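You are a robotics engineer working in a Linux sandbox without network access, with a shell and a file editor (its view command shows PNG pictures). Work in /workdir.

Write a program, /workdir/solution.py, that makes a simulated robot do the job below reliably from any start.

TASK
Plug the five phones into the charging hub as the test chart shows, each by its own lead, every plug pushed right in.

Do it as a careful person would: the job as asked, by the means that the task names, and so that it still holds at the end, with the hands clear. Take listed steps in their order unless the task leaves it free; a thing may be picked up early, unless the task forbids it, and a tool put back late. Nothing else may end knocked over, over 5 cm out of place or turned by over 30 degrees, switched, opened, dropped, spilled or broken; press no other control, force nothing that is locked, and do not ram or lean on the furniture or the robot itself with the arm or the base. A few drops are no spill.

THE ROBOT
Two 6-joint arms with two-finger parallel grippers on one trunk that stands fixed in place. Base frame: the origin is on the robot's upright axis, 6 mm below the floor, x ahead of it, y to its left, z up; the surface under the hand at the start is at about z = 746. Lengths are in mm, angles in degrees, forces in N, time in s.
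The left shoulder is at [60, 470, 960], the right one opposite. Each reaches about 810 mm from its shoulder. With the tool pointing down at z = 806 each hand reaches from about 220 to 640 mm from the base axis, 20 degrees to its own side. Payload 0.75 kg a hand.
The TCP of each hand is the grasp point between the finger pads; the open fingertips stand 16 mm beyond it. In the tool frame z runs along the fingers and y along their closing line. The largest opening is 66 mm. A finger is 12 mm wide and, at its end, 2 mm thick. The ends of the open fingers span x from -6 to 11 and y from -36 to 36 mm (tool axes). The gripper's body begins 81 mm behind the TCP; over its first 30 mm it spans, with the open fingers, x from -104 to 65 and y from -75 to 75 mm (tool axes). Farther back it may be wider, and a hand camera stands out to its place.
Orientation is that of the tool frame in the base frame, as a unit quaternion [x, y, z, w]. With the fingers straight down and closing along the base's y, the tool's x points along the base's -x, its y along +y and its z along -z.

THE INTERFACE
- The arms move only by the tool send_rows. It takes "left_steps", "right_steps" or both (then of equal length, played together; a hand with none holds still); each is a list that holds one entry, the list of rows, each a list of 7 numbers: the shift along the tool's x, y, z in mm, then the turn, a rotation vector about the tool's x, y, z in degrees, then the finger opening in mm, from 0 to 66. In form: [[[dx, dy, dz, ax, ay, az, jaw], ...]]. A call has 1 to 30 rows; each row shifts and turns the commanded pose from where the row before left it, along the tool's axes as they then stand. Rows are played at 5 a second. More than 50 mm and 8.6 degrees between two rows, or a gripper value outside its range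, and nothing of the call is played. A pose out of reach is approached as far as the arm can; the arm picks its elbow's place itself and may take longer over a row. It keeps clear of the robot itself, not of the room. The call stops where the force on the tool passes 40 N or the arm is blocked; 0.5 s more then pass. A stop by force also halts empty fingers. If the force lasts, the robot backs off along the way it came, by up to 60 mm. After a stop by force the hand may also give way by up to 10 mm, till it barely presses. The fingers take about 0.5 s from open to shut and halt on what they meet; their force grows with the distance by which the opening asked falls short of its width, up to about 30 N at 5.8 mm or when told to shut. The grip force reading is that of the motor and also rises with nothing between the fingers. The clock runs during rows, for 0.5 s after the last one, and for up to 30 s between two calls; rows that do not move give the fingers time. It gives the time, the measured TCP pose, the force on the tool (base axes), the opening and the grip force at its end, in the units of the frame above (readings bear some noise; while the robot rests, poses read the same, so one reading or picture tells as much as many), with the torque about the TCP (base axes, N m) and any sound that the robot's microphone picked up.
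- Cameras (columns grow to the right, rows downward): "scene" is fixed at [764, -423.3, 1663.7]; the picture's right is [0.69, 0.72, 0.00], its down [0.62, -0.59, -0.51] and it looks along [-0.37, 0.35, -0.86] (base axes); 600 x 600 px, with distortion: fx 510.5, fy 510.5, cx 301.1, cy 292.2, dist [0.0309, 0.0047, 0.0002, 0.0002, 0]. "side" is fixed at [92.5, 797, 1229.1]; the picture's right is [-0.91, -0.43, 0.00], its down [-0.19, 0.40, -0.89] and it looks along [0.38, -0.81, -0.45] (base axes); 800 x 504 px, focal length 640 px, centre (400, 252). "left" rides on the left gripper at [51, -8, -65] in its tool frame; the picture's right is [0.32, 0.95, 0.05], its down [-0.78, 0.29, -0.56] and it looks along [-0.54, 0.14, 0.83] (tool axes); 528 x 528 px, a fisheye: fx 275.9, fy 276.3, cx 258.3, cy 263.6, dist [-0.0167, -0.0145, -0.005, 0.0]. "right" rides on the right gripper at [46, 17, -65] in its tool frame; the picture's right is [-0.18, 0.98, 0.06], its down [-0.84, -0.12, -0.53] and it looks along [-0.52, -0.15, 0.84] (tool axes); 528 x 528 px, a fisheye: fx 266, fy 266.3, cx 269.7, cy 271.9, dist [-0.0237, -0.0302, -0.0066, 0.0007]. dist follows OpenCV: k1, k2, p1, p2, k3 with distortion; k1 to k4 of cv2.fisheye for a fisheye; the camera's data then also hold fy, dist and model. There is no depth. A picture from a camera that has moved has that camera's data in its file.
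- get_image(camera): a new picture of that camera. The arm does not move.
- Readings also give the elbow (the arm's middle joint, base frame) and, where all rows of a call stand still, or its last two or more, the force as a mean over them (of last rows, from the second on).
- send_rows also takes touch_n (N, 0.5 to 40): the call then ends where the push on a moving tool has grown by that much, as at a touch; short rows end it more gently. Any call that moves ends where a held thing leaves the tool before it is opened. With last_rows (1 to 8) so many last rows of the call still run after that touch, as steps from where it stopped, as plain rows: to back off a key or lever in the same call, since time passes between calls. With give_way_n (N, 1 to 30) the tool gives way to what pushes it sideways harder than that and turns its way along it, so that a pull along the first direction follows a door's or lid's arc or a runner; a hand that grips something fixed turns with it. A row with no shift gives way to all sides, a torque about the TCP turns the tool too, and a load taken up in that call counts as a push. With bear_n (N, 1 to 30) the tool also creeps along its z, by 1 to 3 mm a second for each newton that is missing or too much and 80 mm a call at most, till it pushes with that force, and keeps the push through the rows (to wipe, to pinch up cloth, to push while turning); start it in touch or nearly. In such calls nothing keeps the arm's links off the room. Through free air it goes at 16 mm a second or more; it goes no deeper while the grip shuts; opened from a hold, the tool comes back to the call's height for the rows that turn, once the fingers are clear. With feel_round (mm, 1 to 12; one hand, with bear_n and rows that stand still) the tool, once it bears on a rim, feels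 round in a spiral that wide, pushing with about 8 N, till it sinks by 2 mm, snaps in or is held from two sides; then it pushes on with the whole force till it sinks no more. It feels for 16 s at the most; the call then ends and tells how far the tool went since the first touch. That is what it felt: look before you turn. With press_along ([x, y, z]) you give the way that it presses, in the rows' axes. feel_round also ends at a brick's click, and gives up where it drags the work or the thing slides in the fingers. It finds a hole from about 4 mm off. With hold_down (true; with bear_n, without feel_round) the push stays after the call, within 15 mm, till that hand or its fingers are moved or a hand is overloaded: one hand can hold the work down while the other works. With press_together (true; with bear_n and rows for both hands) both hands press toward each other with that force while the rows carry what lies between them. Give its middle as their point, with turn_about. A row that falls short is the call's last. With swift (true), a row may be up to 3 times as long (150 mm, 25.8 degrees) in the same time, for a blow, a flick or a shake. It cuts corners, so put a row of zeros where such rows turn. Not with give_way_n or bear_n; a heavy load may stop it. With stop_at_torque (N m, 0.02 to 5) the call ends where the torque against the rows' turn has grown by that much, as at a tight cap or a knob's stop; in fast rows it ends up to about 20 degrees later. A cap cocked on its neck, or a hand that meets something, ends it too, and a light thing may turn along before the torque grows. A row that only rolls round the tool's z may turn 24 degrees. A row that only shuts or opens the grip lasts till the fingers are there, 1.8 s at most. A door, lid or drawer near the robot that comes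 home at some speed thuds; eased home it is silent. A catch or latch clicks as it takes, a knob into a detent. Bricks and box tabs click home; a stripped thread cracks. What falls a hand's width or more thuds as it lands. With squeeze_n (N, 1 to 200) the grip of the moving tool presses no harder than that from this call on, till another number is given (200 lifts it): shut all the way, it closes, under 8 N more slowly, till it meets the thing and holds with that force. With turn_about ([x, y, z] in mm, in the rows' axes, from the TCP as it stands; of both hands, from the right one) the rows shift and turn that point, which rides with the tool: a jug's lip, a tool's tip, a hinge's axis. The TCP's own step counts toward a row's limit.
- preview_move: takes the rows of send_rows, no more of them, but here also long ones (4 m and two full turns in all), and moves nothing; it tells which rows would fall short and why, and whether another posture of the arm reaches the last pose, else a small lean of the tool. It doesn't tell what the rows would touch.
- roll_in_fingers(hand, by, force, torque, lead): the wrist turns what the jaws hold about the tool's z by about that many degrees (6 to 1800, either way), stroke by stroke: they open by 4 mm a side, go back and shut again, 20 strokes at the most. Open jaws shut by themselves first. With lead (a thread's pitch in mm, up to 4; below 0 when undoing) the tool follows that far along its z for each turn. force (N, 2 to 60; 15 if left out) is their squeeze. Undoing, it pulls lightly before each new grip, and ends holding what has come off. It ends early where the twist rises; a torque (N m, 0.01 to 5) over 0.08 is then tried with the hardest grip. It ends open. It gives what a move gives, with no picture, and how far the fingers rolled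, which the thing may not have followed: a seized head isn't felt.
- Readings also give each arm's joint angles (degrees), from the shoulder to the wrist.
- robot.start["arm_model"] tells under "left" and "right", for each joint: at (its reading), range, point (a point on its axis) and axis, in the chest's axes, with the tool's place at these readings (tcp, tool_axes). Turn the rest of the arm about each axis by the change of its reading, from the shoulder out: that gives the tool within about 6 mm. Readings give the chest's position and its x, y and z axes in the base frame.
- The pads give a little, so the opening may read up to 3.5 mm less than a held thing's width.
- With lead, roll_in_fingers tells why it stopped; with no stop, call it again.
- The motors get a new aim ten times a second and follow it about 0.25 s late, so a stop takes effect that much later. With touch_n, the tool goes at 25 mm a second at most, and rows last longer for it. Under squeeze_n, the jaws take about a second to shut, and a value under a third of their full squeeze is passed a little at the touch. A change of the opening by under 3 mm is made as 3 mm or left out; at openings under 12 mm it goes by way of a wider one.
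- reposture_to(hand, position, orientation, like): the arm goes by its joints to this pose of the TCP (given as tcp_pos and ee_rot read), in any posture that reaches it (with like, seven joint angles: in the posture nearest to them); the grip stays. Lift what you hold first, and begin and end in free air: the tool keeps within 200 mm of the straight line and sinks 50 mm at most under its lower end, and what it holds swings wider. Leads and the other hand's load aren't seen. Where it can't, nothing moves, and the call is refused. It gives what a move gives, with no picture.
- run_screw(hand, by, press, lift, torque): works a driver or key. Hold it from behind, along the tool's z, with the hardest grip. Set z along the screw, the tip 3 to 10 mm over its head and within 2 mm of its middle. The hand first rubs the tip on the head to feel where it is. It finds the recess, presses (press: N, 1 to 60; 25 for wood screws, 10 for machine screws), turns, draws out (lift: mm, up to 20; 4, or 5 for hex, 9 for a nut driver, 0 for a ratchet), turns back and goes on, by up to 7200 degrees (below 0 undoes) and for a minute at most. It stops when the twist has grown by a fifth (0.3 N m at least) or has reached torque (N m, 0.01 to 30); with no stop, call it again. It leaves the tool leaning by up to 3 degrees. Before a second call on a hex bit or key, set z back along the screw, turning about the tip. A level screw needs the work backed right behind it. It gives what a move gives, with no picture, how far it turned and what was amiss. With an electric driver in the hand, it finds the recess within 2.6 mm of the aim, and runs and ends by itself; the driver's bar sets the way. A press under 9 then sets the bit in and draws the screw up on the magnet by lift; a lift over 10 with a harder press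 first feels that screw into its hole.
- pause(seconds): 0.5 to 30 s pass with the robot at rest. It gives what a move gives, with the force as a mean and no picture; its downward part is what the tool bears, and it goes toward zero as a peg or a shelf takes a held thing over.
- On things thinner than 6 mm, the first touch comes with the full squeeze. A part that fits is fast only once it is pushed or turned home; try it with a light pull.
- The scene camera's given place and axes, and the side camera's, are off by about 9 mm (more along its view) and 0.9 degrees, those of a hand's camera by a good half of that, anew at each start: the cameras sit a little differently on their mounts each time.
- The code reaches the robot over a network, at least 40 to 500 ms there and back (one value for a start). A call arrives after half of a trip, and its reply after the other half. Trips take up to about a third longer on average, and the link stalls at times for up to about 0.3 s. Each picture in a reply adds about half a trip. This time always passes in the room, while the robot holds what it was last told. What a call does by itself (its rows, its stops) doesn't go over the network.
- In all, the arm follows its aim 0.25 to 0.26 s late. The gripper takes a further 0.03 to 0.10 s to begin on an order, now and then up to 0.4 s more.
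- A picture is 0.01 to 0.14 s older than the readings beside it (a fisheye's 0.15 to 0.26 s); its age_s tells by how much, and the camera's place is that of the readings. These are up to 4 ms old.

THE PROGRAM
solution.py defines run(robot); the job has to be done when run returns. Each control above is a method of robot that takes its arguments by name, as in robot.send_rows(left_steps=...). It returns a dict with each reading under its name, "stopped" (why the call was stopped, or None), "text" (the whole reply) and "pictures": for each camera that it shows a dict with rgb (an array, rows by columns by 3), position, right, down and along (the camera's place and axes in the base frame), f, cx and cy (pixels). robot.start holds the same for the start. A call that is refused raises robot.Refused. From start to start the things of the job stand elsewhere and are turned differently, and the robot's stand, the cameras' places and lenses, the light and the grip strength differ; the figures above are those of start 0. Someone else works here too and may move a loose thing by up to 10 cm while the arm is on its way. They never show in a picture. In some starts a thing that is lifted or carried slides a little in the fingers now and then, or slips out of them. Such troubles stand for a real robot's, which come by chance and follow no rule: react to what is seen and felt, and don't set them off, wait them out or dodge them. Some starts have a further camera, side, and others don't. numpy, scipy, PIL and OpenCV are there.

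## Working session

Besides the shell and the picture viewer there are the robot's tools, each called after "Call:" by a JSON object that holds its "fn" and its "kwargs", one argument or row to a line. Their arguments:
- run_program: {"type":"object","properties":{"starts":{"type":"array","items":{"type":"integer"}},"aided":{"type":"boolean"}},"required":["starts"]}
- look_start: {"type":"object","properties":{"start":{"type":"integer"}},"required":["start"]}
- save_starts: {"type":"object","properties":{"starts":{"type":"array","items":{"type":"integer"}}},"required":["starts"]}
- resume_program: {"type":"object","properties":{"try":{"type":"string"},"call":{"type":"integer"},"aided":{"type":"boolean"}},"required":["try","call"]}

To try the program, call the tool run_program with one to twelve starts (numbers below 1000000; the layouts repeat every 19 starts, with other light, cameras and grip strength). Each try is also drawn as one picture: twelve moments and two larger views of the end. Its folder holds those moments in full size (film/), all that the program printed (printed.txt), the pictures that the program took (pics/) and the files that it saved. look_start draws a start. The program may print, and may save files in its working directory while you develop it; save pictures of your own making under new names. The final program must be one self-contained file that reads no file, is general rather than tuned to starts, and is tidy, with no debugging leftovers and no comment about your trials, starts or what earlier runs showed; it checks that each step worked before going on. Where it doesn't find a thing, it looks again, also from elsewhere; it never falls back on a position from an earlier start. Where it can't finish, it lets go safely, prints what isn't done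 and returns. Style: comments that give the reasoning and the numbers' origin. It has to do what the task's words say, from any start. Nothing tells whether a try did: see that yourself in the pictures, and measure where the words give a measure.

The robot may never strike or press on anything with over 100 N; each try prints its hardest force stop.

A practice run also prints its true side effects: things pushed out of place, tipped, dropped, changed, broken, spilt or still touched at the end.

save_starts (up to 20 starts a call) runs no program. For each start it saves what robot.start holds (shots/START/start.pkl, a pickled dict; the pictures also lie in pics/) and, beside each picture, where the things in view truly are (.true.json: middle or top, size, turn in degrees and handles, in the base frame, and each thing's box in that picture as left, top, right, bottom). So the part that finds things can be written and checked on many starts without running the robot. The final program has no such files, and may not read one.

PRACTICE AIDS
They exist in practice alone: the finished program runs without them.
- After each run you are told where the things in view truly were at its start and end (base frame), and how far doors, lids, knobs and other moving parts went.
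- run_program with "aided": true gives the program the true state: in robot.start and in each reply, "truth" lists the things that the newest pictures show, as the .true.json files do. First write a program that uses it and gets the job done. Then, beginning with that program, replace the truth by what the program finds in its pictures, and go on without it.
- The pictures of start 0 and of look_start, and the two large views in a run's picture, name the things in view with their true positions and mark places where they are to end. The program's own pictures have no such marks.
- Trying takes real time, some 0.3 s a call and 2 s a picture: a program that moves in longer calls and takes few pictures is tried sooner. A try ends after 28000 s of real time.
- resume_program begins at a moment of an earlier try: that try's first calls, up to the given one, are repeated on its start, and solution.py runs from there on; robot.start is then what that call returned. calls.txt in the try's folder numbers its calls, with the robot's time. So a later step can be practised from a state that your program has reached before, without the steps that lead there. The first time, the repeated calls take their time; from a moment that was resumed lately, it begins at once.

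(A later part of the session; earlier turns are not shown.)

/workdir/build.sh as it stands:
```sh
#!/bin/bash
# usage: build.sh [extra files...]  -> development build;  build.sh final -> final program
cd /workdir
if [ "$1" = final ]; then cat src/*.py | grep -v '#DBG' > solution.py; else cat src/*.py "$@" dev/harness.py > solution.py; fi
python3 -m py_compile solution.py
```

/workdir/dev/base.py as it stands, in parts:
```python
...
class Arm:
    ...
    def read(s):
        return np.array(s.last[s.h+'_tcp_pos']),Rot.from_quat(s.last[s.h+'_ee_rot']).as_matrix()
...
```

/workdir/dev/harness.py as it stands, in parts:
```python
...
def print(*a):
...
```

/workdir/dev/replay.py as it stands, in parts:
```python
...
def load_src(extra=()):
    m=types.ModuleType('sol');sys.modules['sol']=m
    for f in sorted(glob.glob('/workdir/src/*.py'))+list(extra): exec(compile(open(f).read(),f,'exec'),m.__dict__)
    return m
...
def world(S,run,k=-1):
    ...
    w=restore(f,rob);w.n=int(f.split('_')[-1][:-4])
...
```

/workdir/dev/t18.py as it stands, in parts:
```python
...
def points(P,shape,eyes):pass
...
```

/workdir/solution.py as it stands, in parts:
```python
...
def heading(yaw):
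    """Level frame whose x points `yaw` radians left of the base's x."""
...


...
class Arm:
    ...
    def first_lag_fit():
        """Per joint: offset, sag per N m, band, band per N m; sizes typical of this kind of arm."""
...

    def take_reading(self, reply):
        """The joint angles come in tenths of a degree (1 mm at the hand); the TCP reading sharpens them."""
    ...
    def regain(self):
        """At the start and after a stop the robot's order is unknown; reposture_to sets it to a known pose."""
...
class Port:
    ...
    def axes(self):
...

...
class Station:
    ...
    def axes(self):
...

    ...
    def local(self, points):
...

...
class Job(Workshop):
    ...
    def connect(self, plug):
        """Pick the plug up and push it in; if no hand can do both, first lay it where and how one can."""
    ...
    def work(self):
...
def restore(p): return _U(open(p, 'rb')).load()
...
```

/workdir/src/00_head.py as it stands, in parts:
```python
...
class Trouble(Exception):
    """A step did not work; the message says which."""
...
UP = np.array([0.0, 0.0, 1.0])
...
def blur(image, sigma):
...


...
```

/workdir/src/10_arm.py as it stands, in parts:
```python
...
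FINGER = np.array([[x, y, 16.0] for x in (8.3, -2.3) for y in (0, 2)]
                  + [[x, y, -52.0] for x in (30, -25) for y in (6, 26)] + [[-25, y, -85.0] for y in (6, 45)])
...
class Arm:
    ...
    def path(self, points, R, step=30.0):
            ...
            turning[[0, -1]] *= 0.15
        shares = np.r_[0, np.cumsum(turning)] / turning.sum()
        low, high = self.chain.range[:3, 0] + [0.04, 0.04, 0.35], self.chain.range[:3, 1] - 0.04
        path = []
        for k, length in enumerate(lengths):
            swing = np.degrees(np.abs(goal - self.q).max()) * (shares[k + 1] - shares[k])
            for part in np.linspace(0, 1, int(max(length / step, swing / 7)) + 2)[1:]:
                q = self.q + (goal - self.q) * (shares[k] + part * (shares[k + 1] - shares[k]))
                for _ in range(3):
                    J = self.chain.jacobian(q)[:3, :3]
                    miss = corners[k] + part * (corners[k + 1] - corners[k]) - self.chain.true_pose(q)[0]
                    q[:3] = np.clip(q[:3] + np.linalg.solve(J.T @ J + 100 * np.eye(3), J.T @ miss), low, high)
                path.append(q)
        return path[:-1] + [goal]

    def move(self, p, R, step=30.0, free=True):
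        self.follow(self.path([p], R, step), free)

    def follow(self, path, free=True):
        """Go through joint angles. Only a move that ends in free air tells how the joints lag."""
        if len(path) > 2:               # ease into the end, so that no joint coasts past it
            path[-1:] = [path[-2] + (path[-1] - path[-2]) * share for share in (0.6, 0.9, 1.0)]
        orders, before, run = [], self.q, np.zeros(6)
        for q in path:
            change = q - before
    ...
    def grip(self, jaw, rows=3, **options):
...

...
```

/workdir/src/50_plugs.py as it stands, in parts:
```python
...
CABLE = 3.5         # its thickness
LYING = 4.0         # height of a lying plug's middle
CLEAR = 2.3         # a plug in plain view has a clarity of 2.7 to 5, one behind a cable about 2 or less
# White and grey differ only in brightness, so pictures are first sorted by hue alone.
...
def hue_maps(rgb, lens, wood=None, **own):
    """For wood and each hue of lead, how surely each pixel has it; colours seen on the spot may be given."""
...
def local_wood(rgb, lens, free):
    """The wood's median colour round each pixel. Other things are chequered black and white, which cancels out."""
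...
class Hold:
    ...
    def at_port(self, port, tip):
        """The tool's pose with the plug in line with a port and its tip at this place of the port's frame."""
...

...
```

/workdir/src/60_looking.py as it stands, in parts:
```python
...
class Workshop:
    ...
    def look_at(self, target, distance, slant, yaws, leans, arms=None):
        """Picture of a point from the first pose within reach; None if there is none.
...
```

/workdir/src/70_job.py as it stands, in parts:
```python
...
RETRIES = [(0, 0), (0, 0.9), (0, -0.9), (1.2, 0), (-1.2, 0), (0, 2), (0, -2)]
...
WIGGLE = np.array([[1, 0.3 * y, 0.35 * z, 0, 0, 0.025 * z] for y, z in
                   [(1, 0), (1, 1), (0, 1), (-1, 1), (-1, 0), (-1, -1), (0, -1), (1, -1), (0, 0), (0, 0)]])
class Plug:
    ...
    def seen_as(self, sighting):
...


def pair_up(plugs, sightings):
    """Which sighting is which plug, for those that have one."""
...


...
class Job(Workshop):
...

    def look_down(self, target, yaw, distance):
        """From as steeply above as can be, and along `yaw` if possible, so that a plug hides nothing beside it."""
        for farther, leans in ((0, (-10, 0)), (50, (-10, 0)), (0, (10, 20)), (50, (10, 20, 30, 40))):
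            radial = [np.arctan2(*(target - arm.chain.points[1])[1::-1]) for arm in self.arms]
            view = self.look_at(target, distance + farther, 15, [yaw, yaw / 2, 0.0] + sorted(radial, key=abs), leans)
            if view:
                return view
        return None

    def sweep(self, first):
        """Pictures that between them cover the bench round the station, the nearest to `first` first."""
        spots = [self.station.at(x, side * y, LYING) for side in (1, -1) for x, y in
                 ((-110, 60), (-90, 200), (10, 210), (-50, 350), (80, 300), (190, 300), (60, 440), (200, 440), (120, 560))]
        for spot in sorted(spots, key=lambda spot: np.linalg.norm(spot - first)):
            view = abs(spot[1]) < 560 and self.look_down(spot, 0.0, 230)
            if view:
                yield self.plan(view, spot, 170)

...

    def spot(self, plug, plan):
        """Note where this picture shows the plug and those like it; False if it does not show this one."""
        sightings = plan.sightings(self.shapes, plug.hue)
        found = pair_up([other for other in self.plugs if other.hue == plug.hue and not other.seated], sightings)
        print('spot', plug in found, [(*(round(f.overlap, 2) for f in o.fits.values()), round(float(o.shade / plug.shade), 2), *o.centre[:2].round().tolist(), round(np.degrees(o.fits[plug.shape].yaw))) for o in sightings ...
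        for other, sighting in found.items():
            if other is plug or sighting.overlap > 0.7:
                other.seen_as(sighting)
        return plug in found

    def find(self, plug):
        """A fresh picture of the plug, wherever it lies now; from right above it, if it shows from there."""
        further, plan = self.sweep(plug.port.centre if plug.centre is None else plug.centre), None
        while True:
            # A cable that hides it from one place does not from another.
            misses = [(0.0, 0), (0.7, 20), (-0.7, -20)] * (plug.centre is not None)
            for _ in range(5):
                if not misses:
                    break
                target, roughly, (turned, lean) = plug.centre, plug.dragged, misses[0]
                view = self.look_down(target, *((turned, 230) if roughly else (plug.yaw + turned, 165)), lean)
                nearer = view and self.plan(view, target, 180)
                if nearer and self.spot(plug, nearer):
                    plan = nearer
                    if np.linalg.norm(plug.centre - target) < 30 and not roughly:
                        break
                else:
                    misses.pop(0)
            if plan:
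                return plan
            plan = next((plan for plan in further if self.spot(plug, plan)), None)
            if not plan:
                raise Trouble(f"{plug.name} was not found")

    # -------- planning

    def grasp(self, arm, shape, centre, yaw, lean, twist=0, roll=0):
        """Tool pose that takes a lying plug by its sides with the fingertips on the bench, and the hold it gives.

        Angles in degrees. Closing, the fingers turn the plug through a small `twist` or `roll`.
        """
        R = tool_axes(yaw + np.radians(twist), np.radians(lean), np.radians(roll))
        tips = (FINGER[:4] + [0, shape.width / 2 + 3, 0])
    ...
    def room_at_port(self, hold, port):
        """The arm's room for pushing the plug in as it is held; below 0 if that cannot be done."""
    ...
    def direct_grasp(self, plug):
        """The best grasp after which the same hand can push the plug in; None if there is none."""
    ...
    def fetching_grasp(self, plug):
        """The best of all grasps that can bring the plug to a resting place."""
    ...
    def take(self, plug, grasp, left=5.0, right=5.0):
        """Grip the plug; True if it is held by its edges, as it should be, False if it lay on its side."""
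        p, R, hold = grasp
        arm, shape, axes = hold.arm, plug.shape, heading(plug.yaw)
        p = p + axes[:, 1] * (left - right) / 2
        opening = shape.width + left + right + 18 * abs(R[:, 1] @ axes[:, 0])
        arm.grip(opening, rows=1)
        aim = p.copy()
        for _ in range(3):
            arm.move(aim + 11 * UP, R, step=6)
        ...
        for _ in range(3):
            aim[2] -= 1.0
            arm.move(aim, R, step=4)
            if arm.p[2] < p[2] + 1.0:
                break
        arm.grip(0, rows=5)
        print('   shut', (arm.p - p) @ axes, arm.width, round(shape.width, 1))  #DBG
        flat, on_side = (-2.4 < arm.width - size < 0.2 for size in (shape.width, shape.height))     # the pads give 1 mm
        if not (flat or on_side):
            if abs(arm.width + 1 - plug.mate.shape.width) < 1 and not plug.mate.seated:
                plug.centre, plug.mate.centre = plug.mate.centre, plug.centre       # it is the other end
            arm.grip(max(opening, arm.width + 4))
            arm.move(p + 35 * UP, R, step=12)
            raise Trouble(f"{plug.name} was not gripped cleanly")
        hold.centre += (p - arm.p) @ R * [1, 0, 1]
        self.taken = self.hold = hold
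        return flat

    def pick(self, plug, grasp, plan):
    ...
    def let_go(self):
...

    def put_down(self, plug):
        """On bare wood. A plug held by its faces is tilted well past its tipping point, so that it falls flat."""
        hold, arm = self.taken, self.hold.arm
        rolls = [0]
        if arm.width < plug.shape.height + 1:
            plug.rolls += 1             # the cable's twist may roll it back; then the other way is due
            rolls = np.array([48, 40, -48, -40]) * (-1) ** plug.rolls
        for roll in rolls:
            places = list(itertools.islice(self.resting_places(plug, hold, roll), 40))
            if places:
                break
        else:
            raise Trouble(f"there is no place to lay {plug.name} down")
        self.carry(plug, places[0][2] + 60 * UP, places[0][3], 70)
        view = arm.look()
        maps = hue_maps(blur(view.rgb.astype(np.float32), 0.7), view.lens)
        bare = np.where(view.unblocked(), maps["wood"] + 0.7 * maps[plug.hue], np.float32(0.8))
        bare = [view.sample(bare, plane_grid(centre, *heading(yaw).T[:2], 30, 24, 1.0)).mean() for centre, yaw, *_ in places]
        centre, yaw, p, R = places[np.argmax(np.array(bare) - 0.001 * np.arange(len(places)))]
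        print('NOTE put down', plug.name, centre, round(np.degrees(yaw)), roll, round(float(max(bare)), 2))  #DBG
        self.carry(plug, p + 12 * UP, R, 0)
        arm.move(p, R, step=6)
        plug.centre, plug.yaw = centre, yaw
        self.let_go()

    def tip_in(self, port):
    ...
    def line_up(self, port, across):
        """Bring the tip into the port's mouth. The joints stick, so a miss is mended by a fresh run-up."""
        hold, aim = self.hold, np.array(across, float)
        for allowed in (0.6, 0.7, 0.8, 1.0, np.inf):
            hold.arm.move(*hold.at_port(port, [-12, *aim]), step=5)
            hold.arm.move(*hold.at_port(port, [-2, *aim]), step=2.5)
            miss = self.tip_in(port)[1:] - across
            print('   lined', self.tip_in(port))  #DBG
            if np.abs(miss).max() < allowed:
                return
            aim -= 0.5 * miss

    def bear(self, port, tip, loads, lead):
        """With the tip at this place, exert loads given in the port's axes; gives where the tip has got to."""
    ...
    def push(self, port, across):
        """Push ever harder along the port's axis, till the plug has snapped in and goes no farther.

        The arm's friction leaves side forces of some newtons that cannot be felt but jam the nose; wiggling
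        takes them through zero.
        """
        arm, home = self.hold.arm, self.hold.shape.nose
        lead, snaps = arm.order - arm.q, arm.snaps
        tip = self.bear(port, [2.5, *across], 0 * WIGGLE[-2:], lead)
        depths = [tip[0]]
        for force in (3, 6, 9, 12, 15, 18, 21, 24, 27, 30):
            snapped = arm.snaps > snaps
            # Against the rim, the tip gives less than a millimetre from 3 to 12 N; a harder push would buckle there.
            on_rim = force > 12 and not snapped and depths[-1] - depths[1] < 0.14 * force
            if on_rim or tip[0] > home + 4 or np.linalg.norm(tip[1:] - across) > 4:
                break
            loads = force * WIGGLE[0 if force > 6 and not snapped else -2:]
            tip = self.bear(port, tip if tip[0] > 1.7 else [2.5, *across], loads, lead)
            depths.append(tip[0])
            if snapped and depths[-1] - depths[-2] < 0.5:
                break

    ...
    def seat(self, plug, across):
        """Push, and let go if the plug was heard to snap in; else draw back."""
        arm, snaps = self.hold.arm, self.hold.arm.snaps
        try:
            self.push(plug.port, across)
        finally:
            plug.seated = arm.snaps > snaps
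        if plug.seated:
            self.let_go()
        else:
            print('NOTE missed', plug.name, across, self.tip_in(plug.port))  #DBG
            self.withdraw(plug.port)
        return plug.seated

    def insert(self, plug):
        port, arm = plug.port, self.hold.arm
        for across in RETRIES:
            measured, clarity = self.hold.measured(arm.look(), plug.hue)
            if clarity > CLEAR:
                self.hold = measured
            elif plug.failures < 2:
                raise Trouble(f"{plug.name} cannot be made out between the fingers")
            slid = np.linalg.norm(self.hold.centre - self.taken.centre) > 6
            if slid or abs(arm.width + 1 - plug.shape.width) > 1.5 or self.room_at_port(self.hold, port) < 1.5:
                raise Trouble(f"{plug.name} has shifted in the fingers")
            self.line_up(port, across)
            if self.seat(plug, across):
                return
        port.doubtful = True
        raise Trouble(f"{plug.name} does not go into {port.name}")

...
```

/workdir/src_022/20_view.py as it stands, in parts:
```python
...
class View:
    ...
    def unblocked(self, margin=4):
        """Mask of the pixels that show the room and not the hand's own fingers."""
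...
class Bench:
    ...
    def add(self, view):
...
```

```bash
cd /workdir && cat > dev/ed.py <<'EOF'
def sub(f,a,b):
    s=open(f).read();assert s.count(a)==1,(f,a,s.count(a));open(f,'w').write(s.replace(a,b))
def between(f,a,b,new):
    s=open(f).read();i=s.index(a);j=s.index(b,i);open(f,'w').write(s[:i]+new+s[j:])
H,A,V,O,C,P,L,J=('/workdir/src/'+n+'.py' for n in'00_head 10_arm 20_view 30_ports 40_chart 50_plugs 60_looking 70_job'.split())
EOF
cd dev; python3 - <<'EOF'
from ed import *
between(J,'    def look_down(','    def sweep(','''    def look_down(self, target, yaw, distance, tilt=0):
        """From as steeply above as can be, and along `yaw` if possible, so that a plug hides nothing beside it."""
        radial = sorted((np.arctan2(*(target - arm.chain.points[1])[1::-1]) for arm in self.arms), key=abs)
        for farther, leans in ((0, (-10, 0)), (50, (-10, 0)), (0, (10, 20)), (50, (10, 20, 30, 40))):
            view = self.look_at(target, distance + farther, 15, [yaw, yaw / 2, 0.0] + radial, np.add(leans, tilt))
            if view:
                return view
        return None

''')
between(J,'    def spot(self','    # -------- planning','''    def spot(self, plug, plan):
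        """Note where this picture shows the plug and those like it; gives how well it fits, 0 if it is not there."""
        sightings = plan.sightings(self.shapes, plug.hue)
        found = pair_up([other for other in self.plugs if other.hue == plug.hue and not other.seated], sightings)
        print('spot', plug in found, [(*(round(f.overlap, 2) for f in o.fits.values()), round(float(o.shade / plug.shade), 2), *o.centre[:2].round().tolist(), round(np.degrees(o.fits[plug.shape].yaw))) for o in sightings])  #DBG
        for other, sighting in found.items():
            if other is plug or sighting.overlap > SURE:
                other.seen_as(sighting)
        return found[plug].overlap if plug in found else 0.0

    def close_in(self, plug):
        """Go from where the plug was last seen to a picture from right above it; None if it is not there."""
        sure = None
        for turned, tilt in ((0.0, 0), (0.8, 20), (-0.8, 20)):      # a cable may hide it from one side
            for _ in range(3):
                target, roughly = plug.centre, plug.dragged
                view = self.look_down(target, *((turned, 230) if roughly else (plug.yaw + turned, 165)), tilt)
                plan = view and self.plan(view, target, 180)
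                fit = plan and self.spot(plug, plan)
                if not fit:
                    break
                if np.linalg.norm(plug.centre - target) < 30 and not roughly:
                    return plan
                sure = plan if fit > SURE else None
        return sure

    def find(self, plug):
        """A fresh picture of the plug, wherever it lies now."""
        if plug.centre is not None and (plan := self.close_in(plug)):
            return plan
        for wide in self.sweep(plug.port.centre if plug.centre is None else plug.centre):
            fit = self.spot(plug, wide)
            if fit and ((plan := self.close_in(plug)) or fit > SURE):
                return plan or wide
        raise Trouble(f"{plug.name} was not found")

''')
sub(P,"CLEAR = 2.3 ","SURE = 0.7          # a plug's outline fits a plug by about 0.8, and other things by 0.6 at the most\nCLEAR = 2.3 ")
between(J,'''        for _ in range(3):
            aim[2] -= 1.0''','''        if not (flat or on_side):''','''        for _ in range(3):
            aim[2] -= 1.0
            arm.move(aim, R, step=4, free=False)
            high = arm.p[2] - p[2]
            if not 1.0 < high < CABLE + 2:
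                break
        if high > CABLE + 2:
            # A finger stands on a neighbouring plug. Opening draws that aside.
            print('NOTE blocked', (arm.p - p) @ axes, arm.force)  #DBG
            arm.grip(opening + 16, rows=5)
            arm.move(p + 35 * UP, R, step=12)
            raise Trouble(f"{plug.name} is hemmed in")
        arm.grip(0, rows=5)
        print('   shut', (arm.p - p) @ axes, arm.width, round(shape.width, 1))  #DBG
        flat, on_side = (-2.4 < arm.width - size < 0.2 for size in (shape.width, shape.height))     # the pads give 1 mm
''')
sub(J,'''"""Grip the plug; True if it is held by its edges, as it should be, False if it lay on its side."""''','''"""Grip the plug; True if it is held fit for pushing: not on its side, and not just by its upper half."""''')
sub(J,'''        self.taken = self.hold = hold
        return flat
''','''        self.taken = self.hold = hold
        return flat and arm.p[2] - p[2] < 2.5
''')
sub(J,'''        arm.move(p, R, step=6)
        plug.centre''','''        arm.move(p, R, step=6, free=False)
        plug.centre''')
sub(J,'''        maps = hue_maps(blur(view.rgb.astype(np.float32), 0.7), view.lens)
''','''        rgb = blur(view.rgb.astype(np.float32), 0.7)
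        maps = hue_maps(rgb, view.lens, local_wood(rgb, view.lens, view.unblocked()))
''')
sub(J,'''        tip = self.bear(port, [2.5, *across], 0 * WIGGLE[-2:], lead)
''','''        # Setting off again, the soft first joint trails the others by most of a millimetre.
        mouth = [2.5, across[0] + 0.8 * arm.sign, across[1]]
        tip = self.bear(port, mouth, 0 * WIGGLE[-2:], lead)
''')
sub(J,"tip if tip[0] > 1.7 else [2.5, *across]","tip if tip[0] > 1.7 else mouth")
sub(J,'''        if plug.seated:
            self.let_go()
        else:
            print('NOTE missed''','''        if plug.seated:
            arm.asides.append(np.clip(self.tip_in(plug.port)[1], -2, 2))
            self.let_go()
        else:
            print('NOTE missed''')
sub(J,"        for across in RETRIES:\n","        for across in np.add(RETRIES, [sum(arm.asides) / (len(arm.asides) + 0.4), 0]):\n")
EOF
cat > t37.py <<'EOF'
from replay import *
import time
S=load_src();S.print=lambda *a:0
new=S.FINGER_SKIN,S.HAND
f=S.FINGER[:8];old=np.concatenate([f[:4]+s*(f[4:]-f[:4]) for s in(0,.33,.67,1)]),np.array([[x, sense * y, z] for sense in (1, -1) for x, y, z in [(-104, 25, -81), (65, 35, -81), (30, 75, -81), (-30, 75, -81), (55, 25, -62)]], float)
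print([len(a) for a in new])
for run in sys.argv[1:]:
    w,rob=world(S,run,0)
    for S.FINGER_SKIN,S.HAND in(old,new):
        t0=time.time()
        r=[''.join(str(sum(w.room_at_port(w.grasp(a,p.shape,p.centre,0,l)[2],p.port)>5 for l in(13,19,25,31,37))) for a in w.arms) for p in w.plugs]
        d=''.join('d' if w.direct_grasp(p) else '-' for p in w.plugs);t1=time.time();w.fetching_grasp(w.plugs[0])
        print(run,*r,d,round(t1-t0,1),round(time.time()-t1,1))
EOF
python3 t37.py 022_start{19,22,24}
```

```text
[284, 139]
022_start19 54 52 55 50 05 05 05 05 05 05 dddd-d--dd 0.6 0.8
022_start19 54 52 55 50 05 05 05 05 05 05 dddd-d--dd 0.7 0.9
022_start22 52 52 55 50 55 05 05 45 05 05 ddd-dd-ddd 0.7 1.0
022_start22 52 52 55 50 55 05 05 45 05 05 ddd-dd-ddd 0.8 1.2
022_start24 50 50 50 50 52 03 05 30 05 05 dddddd-ddd 0.6 0.7
022_start24 50 50 50 50 52 03 05 30 05 05 ddd-dd-ddd 0.6 0.8
```

```bash
cd /workdir && diff <(cat src_022/*.py) <(cat src/*.py) | grep -c '^[<>]' && grep -n "asides\|hemmed\|def close_in\|SURE =\|mouth" src/*.py | cut -c1-150 && ./build.sh && grep -n "snapshot\|=====\|pick\|again" runs/022_start26/out.txt | sed -n 8,20p | cut -c1-140; grep -n "snapshot\|=====" runs/022_start22/out.txt | sed -n '7,12p;19,30p' | cut -c1-80; cat dev/exp_w.py | head -8
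```

```text
214
src/10_arm.py:135:        self.asides = []                # how far left of where they were seen this hand has felt the ports to be
src/50_plugs.py:8:SURE = 0.7          # a plug's outline fits a plug by about 0.8, and other things by 0.6 at the most
src/70_job.py:121:    def close_in(self, plug):
src/70_job.py:269:            raise Trouble(f"{plug.name} is hemmed in")
src/70_job.py:351:        """Bring the tip into the port's mouth. The joints stick, so a miss is mended by a fresh run-up."""
src/70_job.py:378:        mouth = [2.5, across[0] + 0.8 * arm.sign, across[1]]
src/70_job.py:379:        tip = self.bear(port, mouth, 0 * WIGGLE[-2:], lead)
src/70_job.py:388:            tip = self.bear(port, tip if tip[0] > 1.7 else mouth, loads, lead)
src/70_job.py:410:            arm.asides.append(np.clip(self.tip_in(plug.port)[1], -2, 2))
src/70_job.py:419:        for across in np.add(RETRIES, [sum(arm.asides) / (len(arm.asides) + 0.4), 0]):
51:[201 455s cpu59] snapshot 201
52:[201 455s cpu59] ===== the slim yellow plug
54:[207 470s cpu59] pick left gaps 3.0 6.0 hue [1. 1.] z [ 0.52 -0.   -0.86] q [ -7.  32. 110.  56.  23. -86.]
57:[214 481s cpu59] Trying again: the left arm was stopped (stopped in row 1 (left hand): the force on the tool passed its limit at 40 N (th
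58:[215 483s cpu59] snapshot 215
59:[215 483s cpu59] ===== the slim yellow plug
78:[254 557s cpu62] Trying again: the slim yellow plug was not found.
79:[254 557s cpu63] snapshot 254
80:[254 557s cpu63] ===== the slim white plug
82:[259 571s cpu63] pick left gaps 6.0 6.0 hue [1. 1.] z [ 0.42  0.   -0.91] q [ 10.  29. 114.  30.  16. -44.]
95:[278 612s cpu64] snapshot 278
96:[278 612s cpu64] ===== the wide white plug
99:[285 627s cpu66] pick left gaps 6.0 6.0 hue [1. 1.] z [ 0.52 -0.   -0.86] q [  0.  31. 113.  60.  22. -89.]
62:[180 430s cpu54] snapshot 180
63:[180 430s cpu54] ===== the wide yellow plug
90:[246 598s cpu60] snapshot 246
91:[246 598s cpu60] ===== the wide yellow plug
111:[290 718s cpu64] snapshot 290
112:[290 718s cpu64] ===== the slim white plug
161:[369 896s cpu68] snapshot 369
162:[369 896s cpu68] ===== the wide grey plug
186:[420 1023s cpu72] snapshot 420
187:[420 1023s cpu72] ===== the slim grey plug
204:[448 1087s cpu73] snapshot 448
205:[448 1087s cpu73] ===== the wide white plug
223:[479 1159s cpu75] snapshot 479
224:[479 1159s cpu75] ===== the wide yellow plug
244:[524 1276s cpu79] snapshot 524
245:[524 1276s cpu79] ===== the wide yellow plug
266:[570 1403s cpu83] snapshot 570
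267:[570 1403s cpu83] ===== the slim white plug

def xpress(arm, p, R, point, wrenches, lead):
    q = arm.chain.true_solve(p, R, arm.q)
    J = arm.chain.jacobian(arm.q + arm.chain.errors[ZEROS], arm.p + arm.R @ point)
    J[:3] /= 1000
    orders = [arm.q + np.clip(q - arm.q + lead + J.T @ w / STIFFNESS, -0.12, 0.12) for w in wrenches]
    arm.play([(arm.order + orders[0]) / 2] + orders)
```

```bash
cd /workdir/dev && python3 - <<'EOF'
from ed import *
between(J,'        wide = plug if plug.shape.kind','    def open_ends','''        wide, slim = (plug, mate) if plug.shape.kind == "wide" else (mate, plug)
        # Carried across its own other end, a plug twists the cable, which then rolls or rears up.
        across_mate = not mate.seated and mate.centre is not None and side * (
            (plug.centre - mate.centre) @ (heading(plug.yaw) + heading(mate.yaw))[:, 1]) > 0
        # A phone's cable would hang in the way to a hub port right below it.
        in_the_way = any(abs((other.port.centre - slim.port.centre) @ slim.port.axes[:, 1]) < 20
                         for other in self.plugs[::2] if not other.seated)
        return (10 * mate.seated - side * self.station.local(wide.port.centre)[1] / 50 - 5 * in_the_way
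                - 15 * (across_mate or in_the_way and plug is slim) - 40 * (plug.failures // 2))

''')
EOF
grep -h "restore(" ../runs/0{09,12,17,20}_*/solution.py | sort | uniq | head -5
cat > ../res.sh <<'EOF'
#!/bin/bash
# usage: res.sh run call [plugs to attempt]  -> builds a solution that resumes from that snapshot
cat > /workdir/dev/exp_res.py <<EOT
def run(robot):
    job = restore('/workdir/runs/$1/snap_$2.pkl')
    for arm in job.arms:
        arm.take_reading({**arm.reply, **robot.start, 'text': ''})
        if not hasattr(arm, 'asides'): arm.asides = []; arm.lags = [[] for _ in range(6)]; arm.lag_fit = arm.first_lag_fit(); arm.trim *= 0; arm.regain()
    class Done(BaseException): pass
    left = [${3:-99}]; connect = Job.connect
    def counted(self, plug):
        left[0] -= 1
        if left[0] < 0: raise Done
        return connect(self, plug)
    Job.connect = counted
    try: job.work()
    except Done: pass
    print('left', [p.name for p in job.plugs if not p.seated])
EOT
/workdir/build.sh dev/exp_res.py
EOF
chmod +x ../res.sh; ../res.sh 022_start26 201 2
```

```text
    arms,bench,P,T=restore('/workdir/runs/008_start7/snap_14.pkl')
    job = restore('/workdir/runs/019_start10/snap_253.pkl')
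def restore(p): return _U(open(p, 'rb')).load()
```

Call:
{"fn": "resume_program", "kwargs": {
  "try": "022_start26",
  "call": 201
}}

```text
start 26: the program ran to its end; ended at 538 s after 39 calls; force stops 0; side effects: none; picture: runs/025_start26/film.png
truly, at the start (base frame, mm): red test lead middle [337.0, 349.0, 735.0]; wide red plug middle [421.0, 450.0, 738.0], turned -57.0 degrees; slim red plug middle [443.0, 414.0, 737.0], turned -57.0 degrees; white test lead middle [403.0, 443.0, 737.0]; wide white plug middle [523.0, 405.0, 738.0], turned -117.0 degrees; slim white plug middle [503.0, 368.0, 737.0], turned -117.0 degrees; blue test lead middle [369.0, -238.0, 735.0]; wide blue plug middle [398.0, -129.0, 738.0], turned -49.0 degrees; slim blue plug middle [472.0, -139.0, 737.0], turned -27.0 degrees; yellow test lead middle [432.0, 526.0, 735.0]; wide yellow plug middle [551.0, 482.0, 738.0], turned -102.0 degrees; slim yellow plug middle [540.0, 465.0, 737.0], turned -120.0 degrees; grey test lead middle [571.0, -255.0, 735.0]; wide grey plug middle [709.0, -285.0, 738.0], turned -122.0 degrees; slim grey plug middle [653.0, -337.0, 737.0], turned -92.0 degrees; pink phone middle [558.0, 252.0, 802.0], turned -86.0 degrees
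truly, at the end (base frame, mm): red test lead middle [337.0, 349.0, 735.0]; wide red plug middle [421.0, 450.0, 738.0], turned -56.0 degrees; slim red plug middle [443.0, 414.0, 737.0], turned -57.0 degrees; white test lead middle [402.0, 442.0, 737.0]; wide white plug middle [523.0, 404.0, 738.0], turned -115.0 degrees; slim white plug middle [503.0, 368.0, 737.0], turned -117.0 degrees; blue test lead middle [345.0, -6.0, 758.0]; wide blue plug middle [420.0, 74.0, 758.0], turned -86.0 degrees; slim blue plug middle [491.0, -7.0, 803.0], turned -85.0 degrees; yellow test lead middle [421.0, 241.0, 753.0]; wide yellow plug middle [492.0, 448.0, 739.0], turned -23.0 degrees; slim yellow plug middle [486.0, 78.0, 802.0], turned -87.0 degrees; grey test lead middle [571.0, -255.0, 735.0]; wide grey plug middle [709.0, -285.0, 738.0], turned -122.0 degrees; slim grey plug middle [653.0, -337.0, 737.0], turned -92.0 degrees; green phone middle [569.0, 83.0, 802.0], turned -86.0 degrees
```

```bash
cd /workdir && cut -c1-150 runs/025_start26/out.txt; ./build.sh
```

```text
[2 457s cpu1] snapshot 2
[2 457s cpu1] ===== the slim yellow plug
[6 468s cpu1] spot True [(0.84, 0.69, 0.92, 553.0, 482.0, -11), (0.66, 0.79, 0.96, 544.0, 465.0, -29)]
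[8 472s cpu1] pick left gaps 3.0 6.0 hue [0.96 1.  ] z [ 0.52  0.   -0.86] q [ -7.  32. 110.  58.  23. -86.]
[10 476s cpu1]    above [-0.31 -0.28 10.46]
[11 478s cpu1] NOTE blocked [4.28 1.76 7.96] [-8.  -0.2 14.5]
[13 482s cpu1] Trying again: the slim yellow plug is hemmed in.
[13 482s cpu1] snapshot 13
[13 482s cpu1] ===== the slim yellow plug
[16 488s cpu2] spot True [(0.88, 0.7, 0.95, 561.0, 485.0, -15), (0.71, 0.86, 0.98, 544.0, 465.0, -29)]
[18 492s cpu2] pick left gaps 3.0 6.0 hue [0.94 1.  ] z [ 0.52  0.   -0.86] q [ -6.  32. 110.  56.  23. -84.]
[20 495s cpu2]    above [-0.35 -0.3  10.87]
[22 499s cpu2]    shut [0.91 0.74 0.58] 11.4 12.3
[26 510s cpu3] fit [4.13, 4.06, 4.05, 4.13] [-0.47  0.22  1.09] [1.66 0.06 0.78]
[28 516s cpu3]    lined [-2.06 -0.28 -0.21]
[29 518s cpu3]    push 0 [-0.73 -1.59 -0.13] [-5.24  5.94  1.7 ] 11.4
[30 519s cpu3]    push 3 [-0.24 -1.76 -0.15] [-7.59  3.58  1.1 ] 11.4
[31 520s cpu3]    push 6 [-0.24 -1.75 -0.24] [-10.8    3.49   1.4 ] 11.4
[32 524s cpu3]    push 9 [ 1.49 -0.34 -0.2 ] [-14.97   5.75   2.1 ] 11.4
[33 526s cpu3]    push 12 [ 2.43 -0.16 -0.25] [-15.77   2.5   -1.4 ] 11.4
[34 529s cpu3]    ROBOT: ['heard: snap']
[34 529s cpu3]    push 15 [ 5.21 -0.08 -0.21] [-12.09  -1.04  -1.3 ] 11.4
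[35 531s cpu3]    push 18 [ 6.2  -0.27 -0.21] [-19.25   2.92  -0.7 ] 11.4
[36 532s cpu3]    push 21 [ 6.31 -0.31 -0.61] [-22.93   3.35   0.2 ] 11.4
[39 538s cpu3] snapshot 39
[39 538s cpu3] ===== the wide yellow plug
[39 538s cpu3] left ['the wide red plug', 'the slim red plug', 'the wide white plug', 'the slim white plug', 'the wide yellow plug', 'the wide grey pl
```

```bash
cd /workdir/dev && python3 - <<'EOF'
from ed import *
sub(J,'''        # Setting off again, the soft first joint trails the others by most of a millimetre.
        mouth = [2.5, across[0] + 0.8 * arm.sign, across[1]]
''','''        mouth = [2.5, *across]
''')
sub(J,"hold.at_port(port, [-2, *aim])","hold.at_port(port, [-1.3, *aim])")
sub(J,"        for across in np.add(RETRIES, [sum(arm.asides) / (len(arm.asides) + 0.4), 0]):\n","""        # When the arm sets off from rest, its soft first joint trails the others, and the tip by about 0.6 mm.
        aside = sum(arm.asides) / (len(arm.asides) + 0.4) + 0.6 * arm.sign
        for across in np.add(RETRIES, [aside, 0]):
""")
EOF
cd .. && ./build.sh && cat sm.sh
```

```text
#!/bin/bash
# summary of runs: sm.sh 019
for d in /workdir/runs/$1*; do echo "## $(basename $d) $(tail -1 $d/out.txt | cut -c1-110)"; grep -E "Trying|Stopping|REFUSED|Trace|NOTE" $d/out.txt | sed -E 's/ [0-9]+s cpu[0-9]+//; s/Trying again: //; s/NOTE //; s/the //g; s/ plug//; s/ +/ /g; s/\[ /[/; s/\. 7[0-9][0-9]\.[0-9 ]*\]/]/; s/arm was stopped \(stopped in row [0-9]+ \([a-z]+ hand\)/STOP/' | cut -c1-72 | head -${2:-12}; done
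```

Call:
{"fn": "run_program", "kwargs": {
  "starts": [27,28,30,31,32,33,34,35]
}}

```text
start 27: the program ran to its end; ended at 1010 s after 476 calls; force stops 0; side effects: none; picture: runs/026_start27/film.png
truly, at the start (base frame, mm): red test lead middle [509.0, 164.0, 746.0]; wide red plug middle [599.0, 205.0, 748.0], turned -68.0 degrees; slim red plug middle [661.0, 129.0, 747.0], turned -82.0 degrees; white test lead middle [286.0, 65.0, 745.0]; wide white plug middle [386.0, 168.0, 748.0], turned -38.0 degrees; slim white plug middle [398.0, 67.0, 747.0], turned -42.0 degrees; blue test lead middle [330.0, -425.0, 747.0]; wide blue plug middle [426.0, -398.0, 748.0], turned -132.0 degrees; slim blue plug middle [471.0, -436.0, 748.0], turned -101.0 degrees; yellow test lead middle [454.0, 262.0, 747.0]; wide yellow plug middle [596.0, 317.0, 748.0], turned -80.0 degrees; slim yellow plug middle [543.0, 235.0, 748.0], turned -37.0 degrees; grey test lead middle [422.0, -527.0, 746.0]; wide grey plug middle [554.0, -494.0, 748.0], turned -83.0 degrees; slim grey plug middle [542.0, -548.0, 747.0], turned -88.0 degrees; pink phone middle [595.0, -14.0, 814.0], turned -97.0 degrees
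truly, at the end (base frame, mm): red test lead middle [354.0, -61.0, 769.0]; wide red plug middle [440.0, -56.0, 769.0], turned -97.0 degrees; slim red plug middle [501.0, -90.0, 814.0], turned -96.0 degrees; white test lead middle [379.0, -67.0, 766.0]; wide white plug middle [433.0, -112.0, 769.0], turned -98.0 degrees; slim white plug middle [511.0, -4.0, 814.0], turned -97.0 degrees; blue test lead middle [346.0, -254.0, 766.0]; wide blue plug middle [426.0, -167.0, 768.0], turned -96.0 degrees; slim blue plug middle [481.0, -260.0, 814.0], turned -97.0 degrees; yellow test lead middle [349.0, -201.0, 766.0]; wide yellow plug middle [420.0, -223.0, 769.0], turned -96.0 degrees; slim yellow plug middle [490.0, -175.0, 814.0], turned -95.0 degrees; grey test lead middle [330.0, -343.0, 768.0]; wide grey plug middle [414.0, -278.0, 769.0], turned -97.0 degrees; slim grey plug middle [471.0, -346.0, 814.0], turned -96.0 degrees; orange phone middle [555.0, -355.0, 814.0], turned -97.0 degrees

start 28: the program ran to its end; ended at 981 s after 443 calls; force stops 0; side effects: none; picture: runs/026_start28/film.png
truly, at the start (base frame, mm): red test lead middle [295.0, 427.0, 740.0]; wide red plug middle [414.0, 368.0, 742.0], turned -134.0 degrees; slim red plug middle [380.0, 340.0, 741.0], turned -134.0 degrees; white test lead middle [409.0, 228.0, 740.0]; wide white plug middle [518.0, 271.0, 742.0], turned -101.0 degrees; slim white plug middle [545.0, 220.0, 741.0], turned -81.0 degrees; blue test lead middle [339.0, -173.0, 740.0]; wide blue plug middle [398.0, -262.0, 742.0], turned -117.0 degrees; slim blue plug middle [439.0, -257.0, 741.0], turned -139.0 degrees; yellow test lead middle [606.0, 363.0, 740.0]; wide yellow plug middle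 [700.0, 270.0, 742.0], turned -165.0 degrees; slim yellow plug middle [598.0, 223.0, 741.0], turned -171.0 degrees; grey test lead middle [467.0, -401.0, 740.0]; wide grey plug middle [593.0, -340.0, 742.0], turned -84.0 degrees; slim grey plug middle [585.0, -430.0, 741.0], turned -63.0 degrees; pink phone middle [579.0, 121.0, 804.0], turned -89.0 degrees
truly, at the end (base frame, mm): red test lead middle [357.0, 21.0, 757.0]; wide red plug middle [432.0, 64.0, 762.0], turned -90.0 degrees; slim red plug middle [500.0, 39.0, 803.0], turned -89.0 degrees; white test lead middle [383.0, 24.0, 758.0]; wide white plug middle [433.0, 11.0, 761.0], turned -90.0 degrees; slim white plug middle [499.0, 119.0, 803.0], turned -89.0 degrees; blue test lead middle [416.0, -36.0, 759.0]; wide blue plug middle [433.0, -43.0, 761.0], turned -88.0 degrees; slim blue plug middle [502.0, -122.0, 803.0], turned -90.0 degrees; yellow test lead middle [376.0, -111.0, 758.0]; wide yellow plug middle [434.0, -96.0, 762.0], turned -89.0 degrees; slim yellow plug middle [501.0, -41.0, 803.0], turned -89.0 degrees; grey test lead middle [363.0, -220.0, 760.0]; wide grey plug middle [435.0, -149.0, 761.0], turned -90.0 degrees; slim grey plug middle [503.0, -203.0, 804.0], turned -89.0 degrees; orange phone middle [583.0, -202.0, 804.0], turned -89.0 degrees

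start 30: the program ran to its end; ended at 1243 s after 608 calls; force stops 0; side effects: none; picture: runs/026_start30/film.png
truly, at the start (base frame, mm): red test lead middle [549.0, 294.0, 750.0]; wide red plug middle [675.0, 304.0, 752.0], turned -56.0 degrees; slim red plug middle [665.0, 264.0, 751.0], turned -119.0 degrees; white test lead middle [353.0, 296.0, 750.0]; wide white plug middle [489.0, 337.0, 752.0], turned -93.0 degrees; slim white plug middle [460.0, 207.0, 751.0], turned -112.0 degrees; blue test lead middle [334.0, -150.0, 752.0]; wide blue plug middle [470.0, -176.0, 753.0], turned -104.0 degrees; slim blue plug middle [429.0, -177.0, 751.0], turned -58.0 degrees; yellow test lead middle [361.0, 464.0, 750.0]; wide yellow plug middle [435.0, 541.0, 752.0], turned -85.0 degrees; slim yellow plug middle [512.0, 457.0, 751.0], turned -109.0 degrees; grey test lead middle [502.0, -253.0, 750.0]; wide grey plug middle [598.0, -227.0, 752.0], turned -122.0 degrees; slim grey plug middle [640.0, -304.0, 751.0], turned -117.0 degrees; purple phone middle [582.0, -58.0, 818.0], turned -88.0 degrees
truly, at the end (base frame, mm): red test lead middle [562.0, 288.0, 750.0]; wide red plug middle [689.0, 266.0, 752.0], turned -83.0 degrees; slim red plug middle [676.0, 249.0, 751.0], turned -111.0 degrees; white test lead middle [369.0, 107.0, 773.0]; wide white plug middle [429.0, 80.0, 772.0], turned -88.0 degrees; slim white plug middle [490.0, 197.0, 818.0], turned -88.0 degrees; blue test lead middle [411.0, 30.0, 769.0]; wide blue plug middle [431.0, 24.0, 772.0], turned -88.0 degrees; slim blue plug middle [497.0, -60.0, 818.0], turned -88.0 degrees; yellow test lead middle [372.0, -48.0, 768.0]; wide yellow plug middle [432.0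, -32.0, 772.0], turned -89.0 degrees; slim yellow plug middle [494.0, 26.0, 817.0], turned -88.0 degrees; grey test lead middle [426.0, -201.0, 766.0]; wide grey plug middle [500.0, -256.0, 755.0], turned 143.0 degrees; slim grey plug middle [500.0, -146.0, 818.0], turned -88.0 degrees; pink phone middle [575.0, 200.0, 818.0], turned -88.0 degrees

start 31: the program ran to its end; ended at 2162 s after 895 calls; force stops 0; side effects: none; picture: runs/026_start31/film.png
truly, at the start (base frame, mm): red test lead middle [564.0, 362.0, 736.0]; wide red plug middle [665.0, 351.0, 738.0], turned -151.0 degrees; slim red plug middle [677.0, 292.0, 737.0], turned -135.0 degrees; white test lead middle [506.0, 247.0, 736.0]; wide white plug middle [661.0, 231.0, 738.0], turned -111.0 degrees; slim white plug middle [576.0, 209.0, 737.0], turned -63.0 degrees; blue test lead middle [283.0, -116.0, 735.0]; wide blue plug middle [418.0, -132.0, 738.0], turned -101.0 degrees; slim blue plug middle [347.0, -219.0, 737.0], turned -171.0 degrees; yellow test lead middle [349.0, 421.0, 735.0]; wide yellow plug middle [494.0, 485.0, 738.0], turned -74.0 degrees; slim yellow plug middle [445.0, 363.0, 737.0], turned -74.0 degrees; grey test lead middle [434.0, -406.0, 736.0]; wide grey plug middle [524.0, -343.0, 738.0], turned -66.0 degrees; slim grey plug middle [572.0, -367.0, 737.0], turned -68.0 degrees; pink phone middle [612.0, 118.0, 804.0], turned -95.0 degrees
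truly, at the end (base frame, mm): red test lead middle [378.0, 51.0, 753.0]; wide red plug middle [458.0, 71.0, 759.0], turned -96.0 degrees; slim red plug middle [520.0, 39.0, 803.0], turned -95.0 degrees; white test lead middle [393.0, 109.0, 757.0]; wide white plug middle [453.0, 16.0, 758.0], turned -97.0 degrees; slim white plug middle [528.0, 125.0, 803.0], turned -95.0 degrees; blue test lead middle [364.0, -115.0, 757.0]; wide blue plug middle [449.0, -41.0, 758.0], turned -95.0 degrees; slim blue plug middle [505.0, -131.0, 803.0], turned -97.0 degrees; yellow test lead middle [366.0, 78.0, 746.0]; wide yellow plug middle [444.0, -96.0, 759.0], turned 85.0 degrees; slim yellow plug middle [430.0, 285.0, 737.0], turned 156.0 degrees; grey test lead middle [354.0, -209.0, 756.0]; wide grey plug middle [439.0, -152.0, 758.0], turned -94.0 degrees; slim grey plug middle [498.0, -217.0, 803.0], turned -95.0 degrees; orange phone middle [583.0, -225.0, 804.0], turned -95.0 degrees

start 32: the program ran to its end; ended at 1058 s after 535 calls; force stops 0; side effects: none; picture: runs/026_start32/film.png
truly, at the start (base frame, mm): red test lead middle [297.0, 490.0, 749.0]; wide red plug middle [416.0, 449.0, 751.0], turned -114.0 degrees; slim red plug middle [399.0, 410.0, 750.0], turned -116.0 degrees; white test lead middle [402.0, 362.0, 749.0]; wide white plug middle [526.0, 382.0, 751.0], turned -118.0 degrees; slim white plug middle [526.0, 334.0, 750.0], turned -91.0 degrees; blue test lead middle [472.0, -190.0, 749.0]; slim blue plug middle [607.0, -230.0, 750.0], turned -109.0 degrees; yellow test lead middle [427.0, 466.0, 749.0]; wide yellow plug middle [535.0, 463.0, 751.0], turned -72.0 degrees; slim yellow plug middle [549.0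, 423.0, 750.0], turned -72.0 degrees; grey test lead middle [369.0, -300.0, 749.0]; wide grey plug middle [484.0, -300.0, 751.0], turned -138.0 degrees; slim grey plug middle [485.0, -376.0, 750.0], turned -117.0 degrees; purple phone middle [527.0, -6.0, 817.0], turned -86.0 degrees; orange phone middle [532.0, -92.0, 817.0], turned -86.0 degrees
truly, at the end (base frame, mm): red test lead middle [287.0, 177.0, 772.0]; wide red plug middle [368.0, 174.0, 770.0], turned -85.0 degrees; slim red plug middle [431.0, 161.0, 817.0], turned -86.0 degrees; white test lead middle [347.0, 122.0, 773.0]; wide white plug middle [372.0, 123.0, 769.0], turned -87.0 degrees; slim white plug middle [426.0, 246.0, 817.0], turned -86.0 degrees; blue test lead middle [307.0, -27.0, 771.0]; wide blue plug middle [375.0, 69.0, 770.0], turned -82.0 degrees; slim blue plug middle [442.0, -12.0, 817.0], turned -86.0 degrees; yellow test lead middle [305.0, 85.0, 772.0]; wide yellow plug middle [378.0, 19.0, 771.0], turned -86.0 degrees; slim yellow plug middle [437.0, 75.0, 817.0], turned -86.0 degrees; grey test lead middle [315.0, -121.0, 770.0]; wide grey plug middle [382.0, -33.0, 769.0], turned -86.0 degrees; slim grey plug middle [448.0, -97.0, 816.0], turned -86.0 degrees; pink phone middle [511.0, 252.0, 817.0], turned -86.0 degrees

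start 33: the program ran to its end; ended at 1484 s after 659 calls; force stops 0; side effects: none; picture: runs/026_start33/film.png
truly, at the start (base frame, mm): red test lead middle [353.0, 317.0, 733.0]; wide red plug middle [485.0, 335.0, 734.0], turned -64.0 degrees; slim red plug middle [445.0, 349.0, 734.0], turned -124.0 degrees; white test lead middle [331.0, 202.0, 732.0]; wide white plug middle [459.0, 212.0, 734.0], turned -106.0 degrees; slim white plug middle [435.0, 116.0, 734.0], turned -132.0 degrees; blue test lead middle [346.0, -319.0, 732.0]; wide blue plug middle [502.0, -344.0, 734.0], turned -109.0 degrees; slim blue plug middle [405.0, -333.0, 734.0], turned -53.0 degrees; yellow test lead middle [484.0, 253.0, 733.0]; wide yellow plug middle [640.0, 281.0, 734.0], turned -84.0 degrees; slim yellow plug middle [554.0, 249.0, 734.0], turned -61.0 degrees; grey test lead middle [341.0, -475.0, 733.0]; wide grey plug middle [436.0, -387.0, 734.0], turned -40.0 degrees; slim grey plug middle [451.0, -441.0, 734.0], turned -71.0 degrees; pink phone middle [552.0, 112.0, 798.0], turned -91.0 degrees
truly, at the end (base frame, mm): red test lead middle [324.0, 29.0, 753.0]; wide red plug middle [405.0, 50.0, 753.0], turned -92.0 degrees; slim red plug middle [469.0, 30.0, 798.0], turned -91.0 degrees; white test lead middle [368.0, -1.0, 743.0]; wide white plug middle [404.0, -1.0, 752.0], turned -91.0 degrees; slim white plug middle [466.0, 110.0, 792.0], turned -82.0 degrees; blue test lead middle [341.0, -91.0, 752.0]; wide blue plug middle [403.0, -52.0, 753.0], turned -90.0 degrees; slim blue plug middle [465.0, -137.0, 798.0], turned -91.0 degrees; yellow test lead middle [348.0, -30.0, 765.0]; wide yellow plug middle [402.0, -103.0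, 753.0], turned -91.0 degrees; slim yellow plug middle [467.0, -53.0, 799.0], turned -92.0 degrees; grey test lead middle [356.0, -137.0, 767.0]; wide grey plug middle [402.0, -154.0, 752.0], turned -91.0 degrees; slim grey plug middle [463.0, -220.0, 798.0], turned -91.0 degrees; orange phone middle [546.0, -222.0, 798.0], turned -91.0 degrees

start 34: the program ran to its end; ended at 879 s after 452 calls; force stops 0; side effects: none; picture: runs/026_start34/film.png
truly, at the start (base frame, mm): red test lead middle [443.0, 334.0, 737.0]; wide red plug middle [569.0, 313.0, 739.0], turned -109.0 degrees; slim red plug middle [554.0, 273.0, 738.0], turned -109.0 degrees; white test lead middle [377.0, 287.0, 738.0]; wide white plug middle [438.0, 223.0, 739.0], turned -146.0 degrees; slim white plug middle [499.0, 214.0, 738.0], turned -134.0 degrees; blue test lead middle [360.0, -279.0, 737.0]; wide blue plug middle [480.0, -246.0, 739.0], turned -77.0 degrees; slim blue plug middle [490.0, -286.0, 738.0], turned -77.0 degrees; yellow test lead middle [357.0, 426.0, 737.0]; wide yellow plug middle [483.0, 438.0, 739.0], turned -100.0 degrees; slim yellow plug middle [482.0, 402.0, 738.0], turned -98.0 degrees; grey test lead middle [307.0, -481.0, 736.0]; wide grey plug middle [442.0, -406.0, 739.0], turned -77.0 degrees; slim grey plug middle [402.0, -524.0, 738.0], turned -39.0 degrees; orange phone middle [567.0, -220.0, 800.0], turned -86.0 degrees
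truly, at the end (base frame, mm): red test lead middle [327.0, -8.0, 757.0]; wide red plug middle [401.0, 38.0, 759.0], turned -87.0 degrees; slim red plug middle [471.0, 15.0, 800.0], turned -86.0 degrees; white test lead middle [335.0, 71.0, 756.0]; wide white plug middle [405.0, -16.0, 758.0], turned -86.0 degrees; slim white plug middle [466.0, 96.0, 800.0], turned -86.0 degrees; blue test lead middle [338.0, -150.0, 755.0]; wide blue plug middle [409.0, -70.0, 758.0], turned -86.0 degrees; slim blue plug middle [482.0, -145.0, 800.0], turned -86.0 degrees; yellow test lead middle [338.0, -100.0, 756.0]; wide yellow plug middle [412.0, -123.0, 758.0], turned -87.0 degrees; slim yellow plug middle [477.0, -65.0, 800.0], turned -86.0 degrees; grey test lead middle [346.0, -241.0, 758.0]; wide grey plug middle [416.0, -176.0, 758.0], turned -86.0 degrees; slim grey plug middle [488.0, -225.0, 801.0], turned -86.0 degrees; orange phone middle [567.0, -220.0, 800.0], turned -86.0 degrees

start 35: the program ran to its end; ended at 2246 s after 953 calls; force stops 0; side effects: none; picture: runs/026_start35/film.png
truly, at the start (base frame, mm): red test lead middle [336.0, 198.0, 750.0]; wide red plug middle [469.0, 235.0, 752.0], turned -89.0 degrees; slim red plug middle [452.0, 180.0, 751.0], turned -76.0 degrees; white test lead middle [419.0, 274.0, 751.0]; wide white plug middle [518.0, 246.0, 752.0], turned -107.0 degrees; slim white plug middle [535.0, 196.0, 751.0], turned -106.0 degrees; blue test lead middle [282.0, -165.0, 750.0]; wide blue plug middle [419.0, -252.0, 752.0], turned -122.0 degrees; slim blue plug middle [291.0, -239.0, 751.0], turned -101.0 degrees; yellow test lead middle [578.0, 326.0, 750.0]; wide yellow plug middle [646.0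, 213.0, 752.0], turned -166.0 degrees; slim yellow plug middle [618.0, 221.0, 751.0], turned -125.0 degrees; grey test lead middle [297.0, -317.0, 750.0]; wide grey plug middle [392.0, -334.0, 752.0], turned -56.0 degrees; slim grey plug middle [424.0, -329.0, 751.0], turned -125.0 degrees; purple phone middle [519.0, -167.0, 815.0], turned -96.0 degrees
truly, at the end (base frame, mm): red test lead middle [316.0, -15.0, 771.0]; wide red plug middle [391.0, 35.0, 771.0], turned -97.0 degrees; slim red plug middle [455.0, 4.0, 814.0], turned -96.0 degrees; white test lead middle [330.0, 76.0, 771.0]; wide white plug middle [386.0, -18.0, 771.0], turned -96.0 degrees; slim white plug middle [463.0, 85.0, 814.0], turned -95.0 degrees; blue test lead middle [295.0, -137.0, 770.0]; wide blue plug middle [381.0, -71.0, 771.0], turned -95.0 degrees; slim blue plug middle [439.0, -159.0, 814.0], turned -96.0 degrees; yellow test lead middle [578.0, 326.0, 750.0]; wide yellow plug middle [646.0, 213.0, 752.0], turned -166.0 degrees; slim yellow plug middle [618.0, 221.0, 751.0], turned -125.0 degrees; grey test lead middle [287.0, -232.0, 768.0]; wide grey plug middle [370.0, -176.0, 771.0], turned -95.0 degrees; slim grey plug middle [431.0, -240.0, 814.0], turned -96.0 degrees; orange phone middle [511.0, -248.0, 815.0], turned -96.0 degrees
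```

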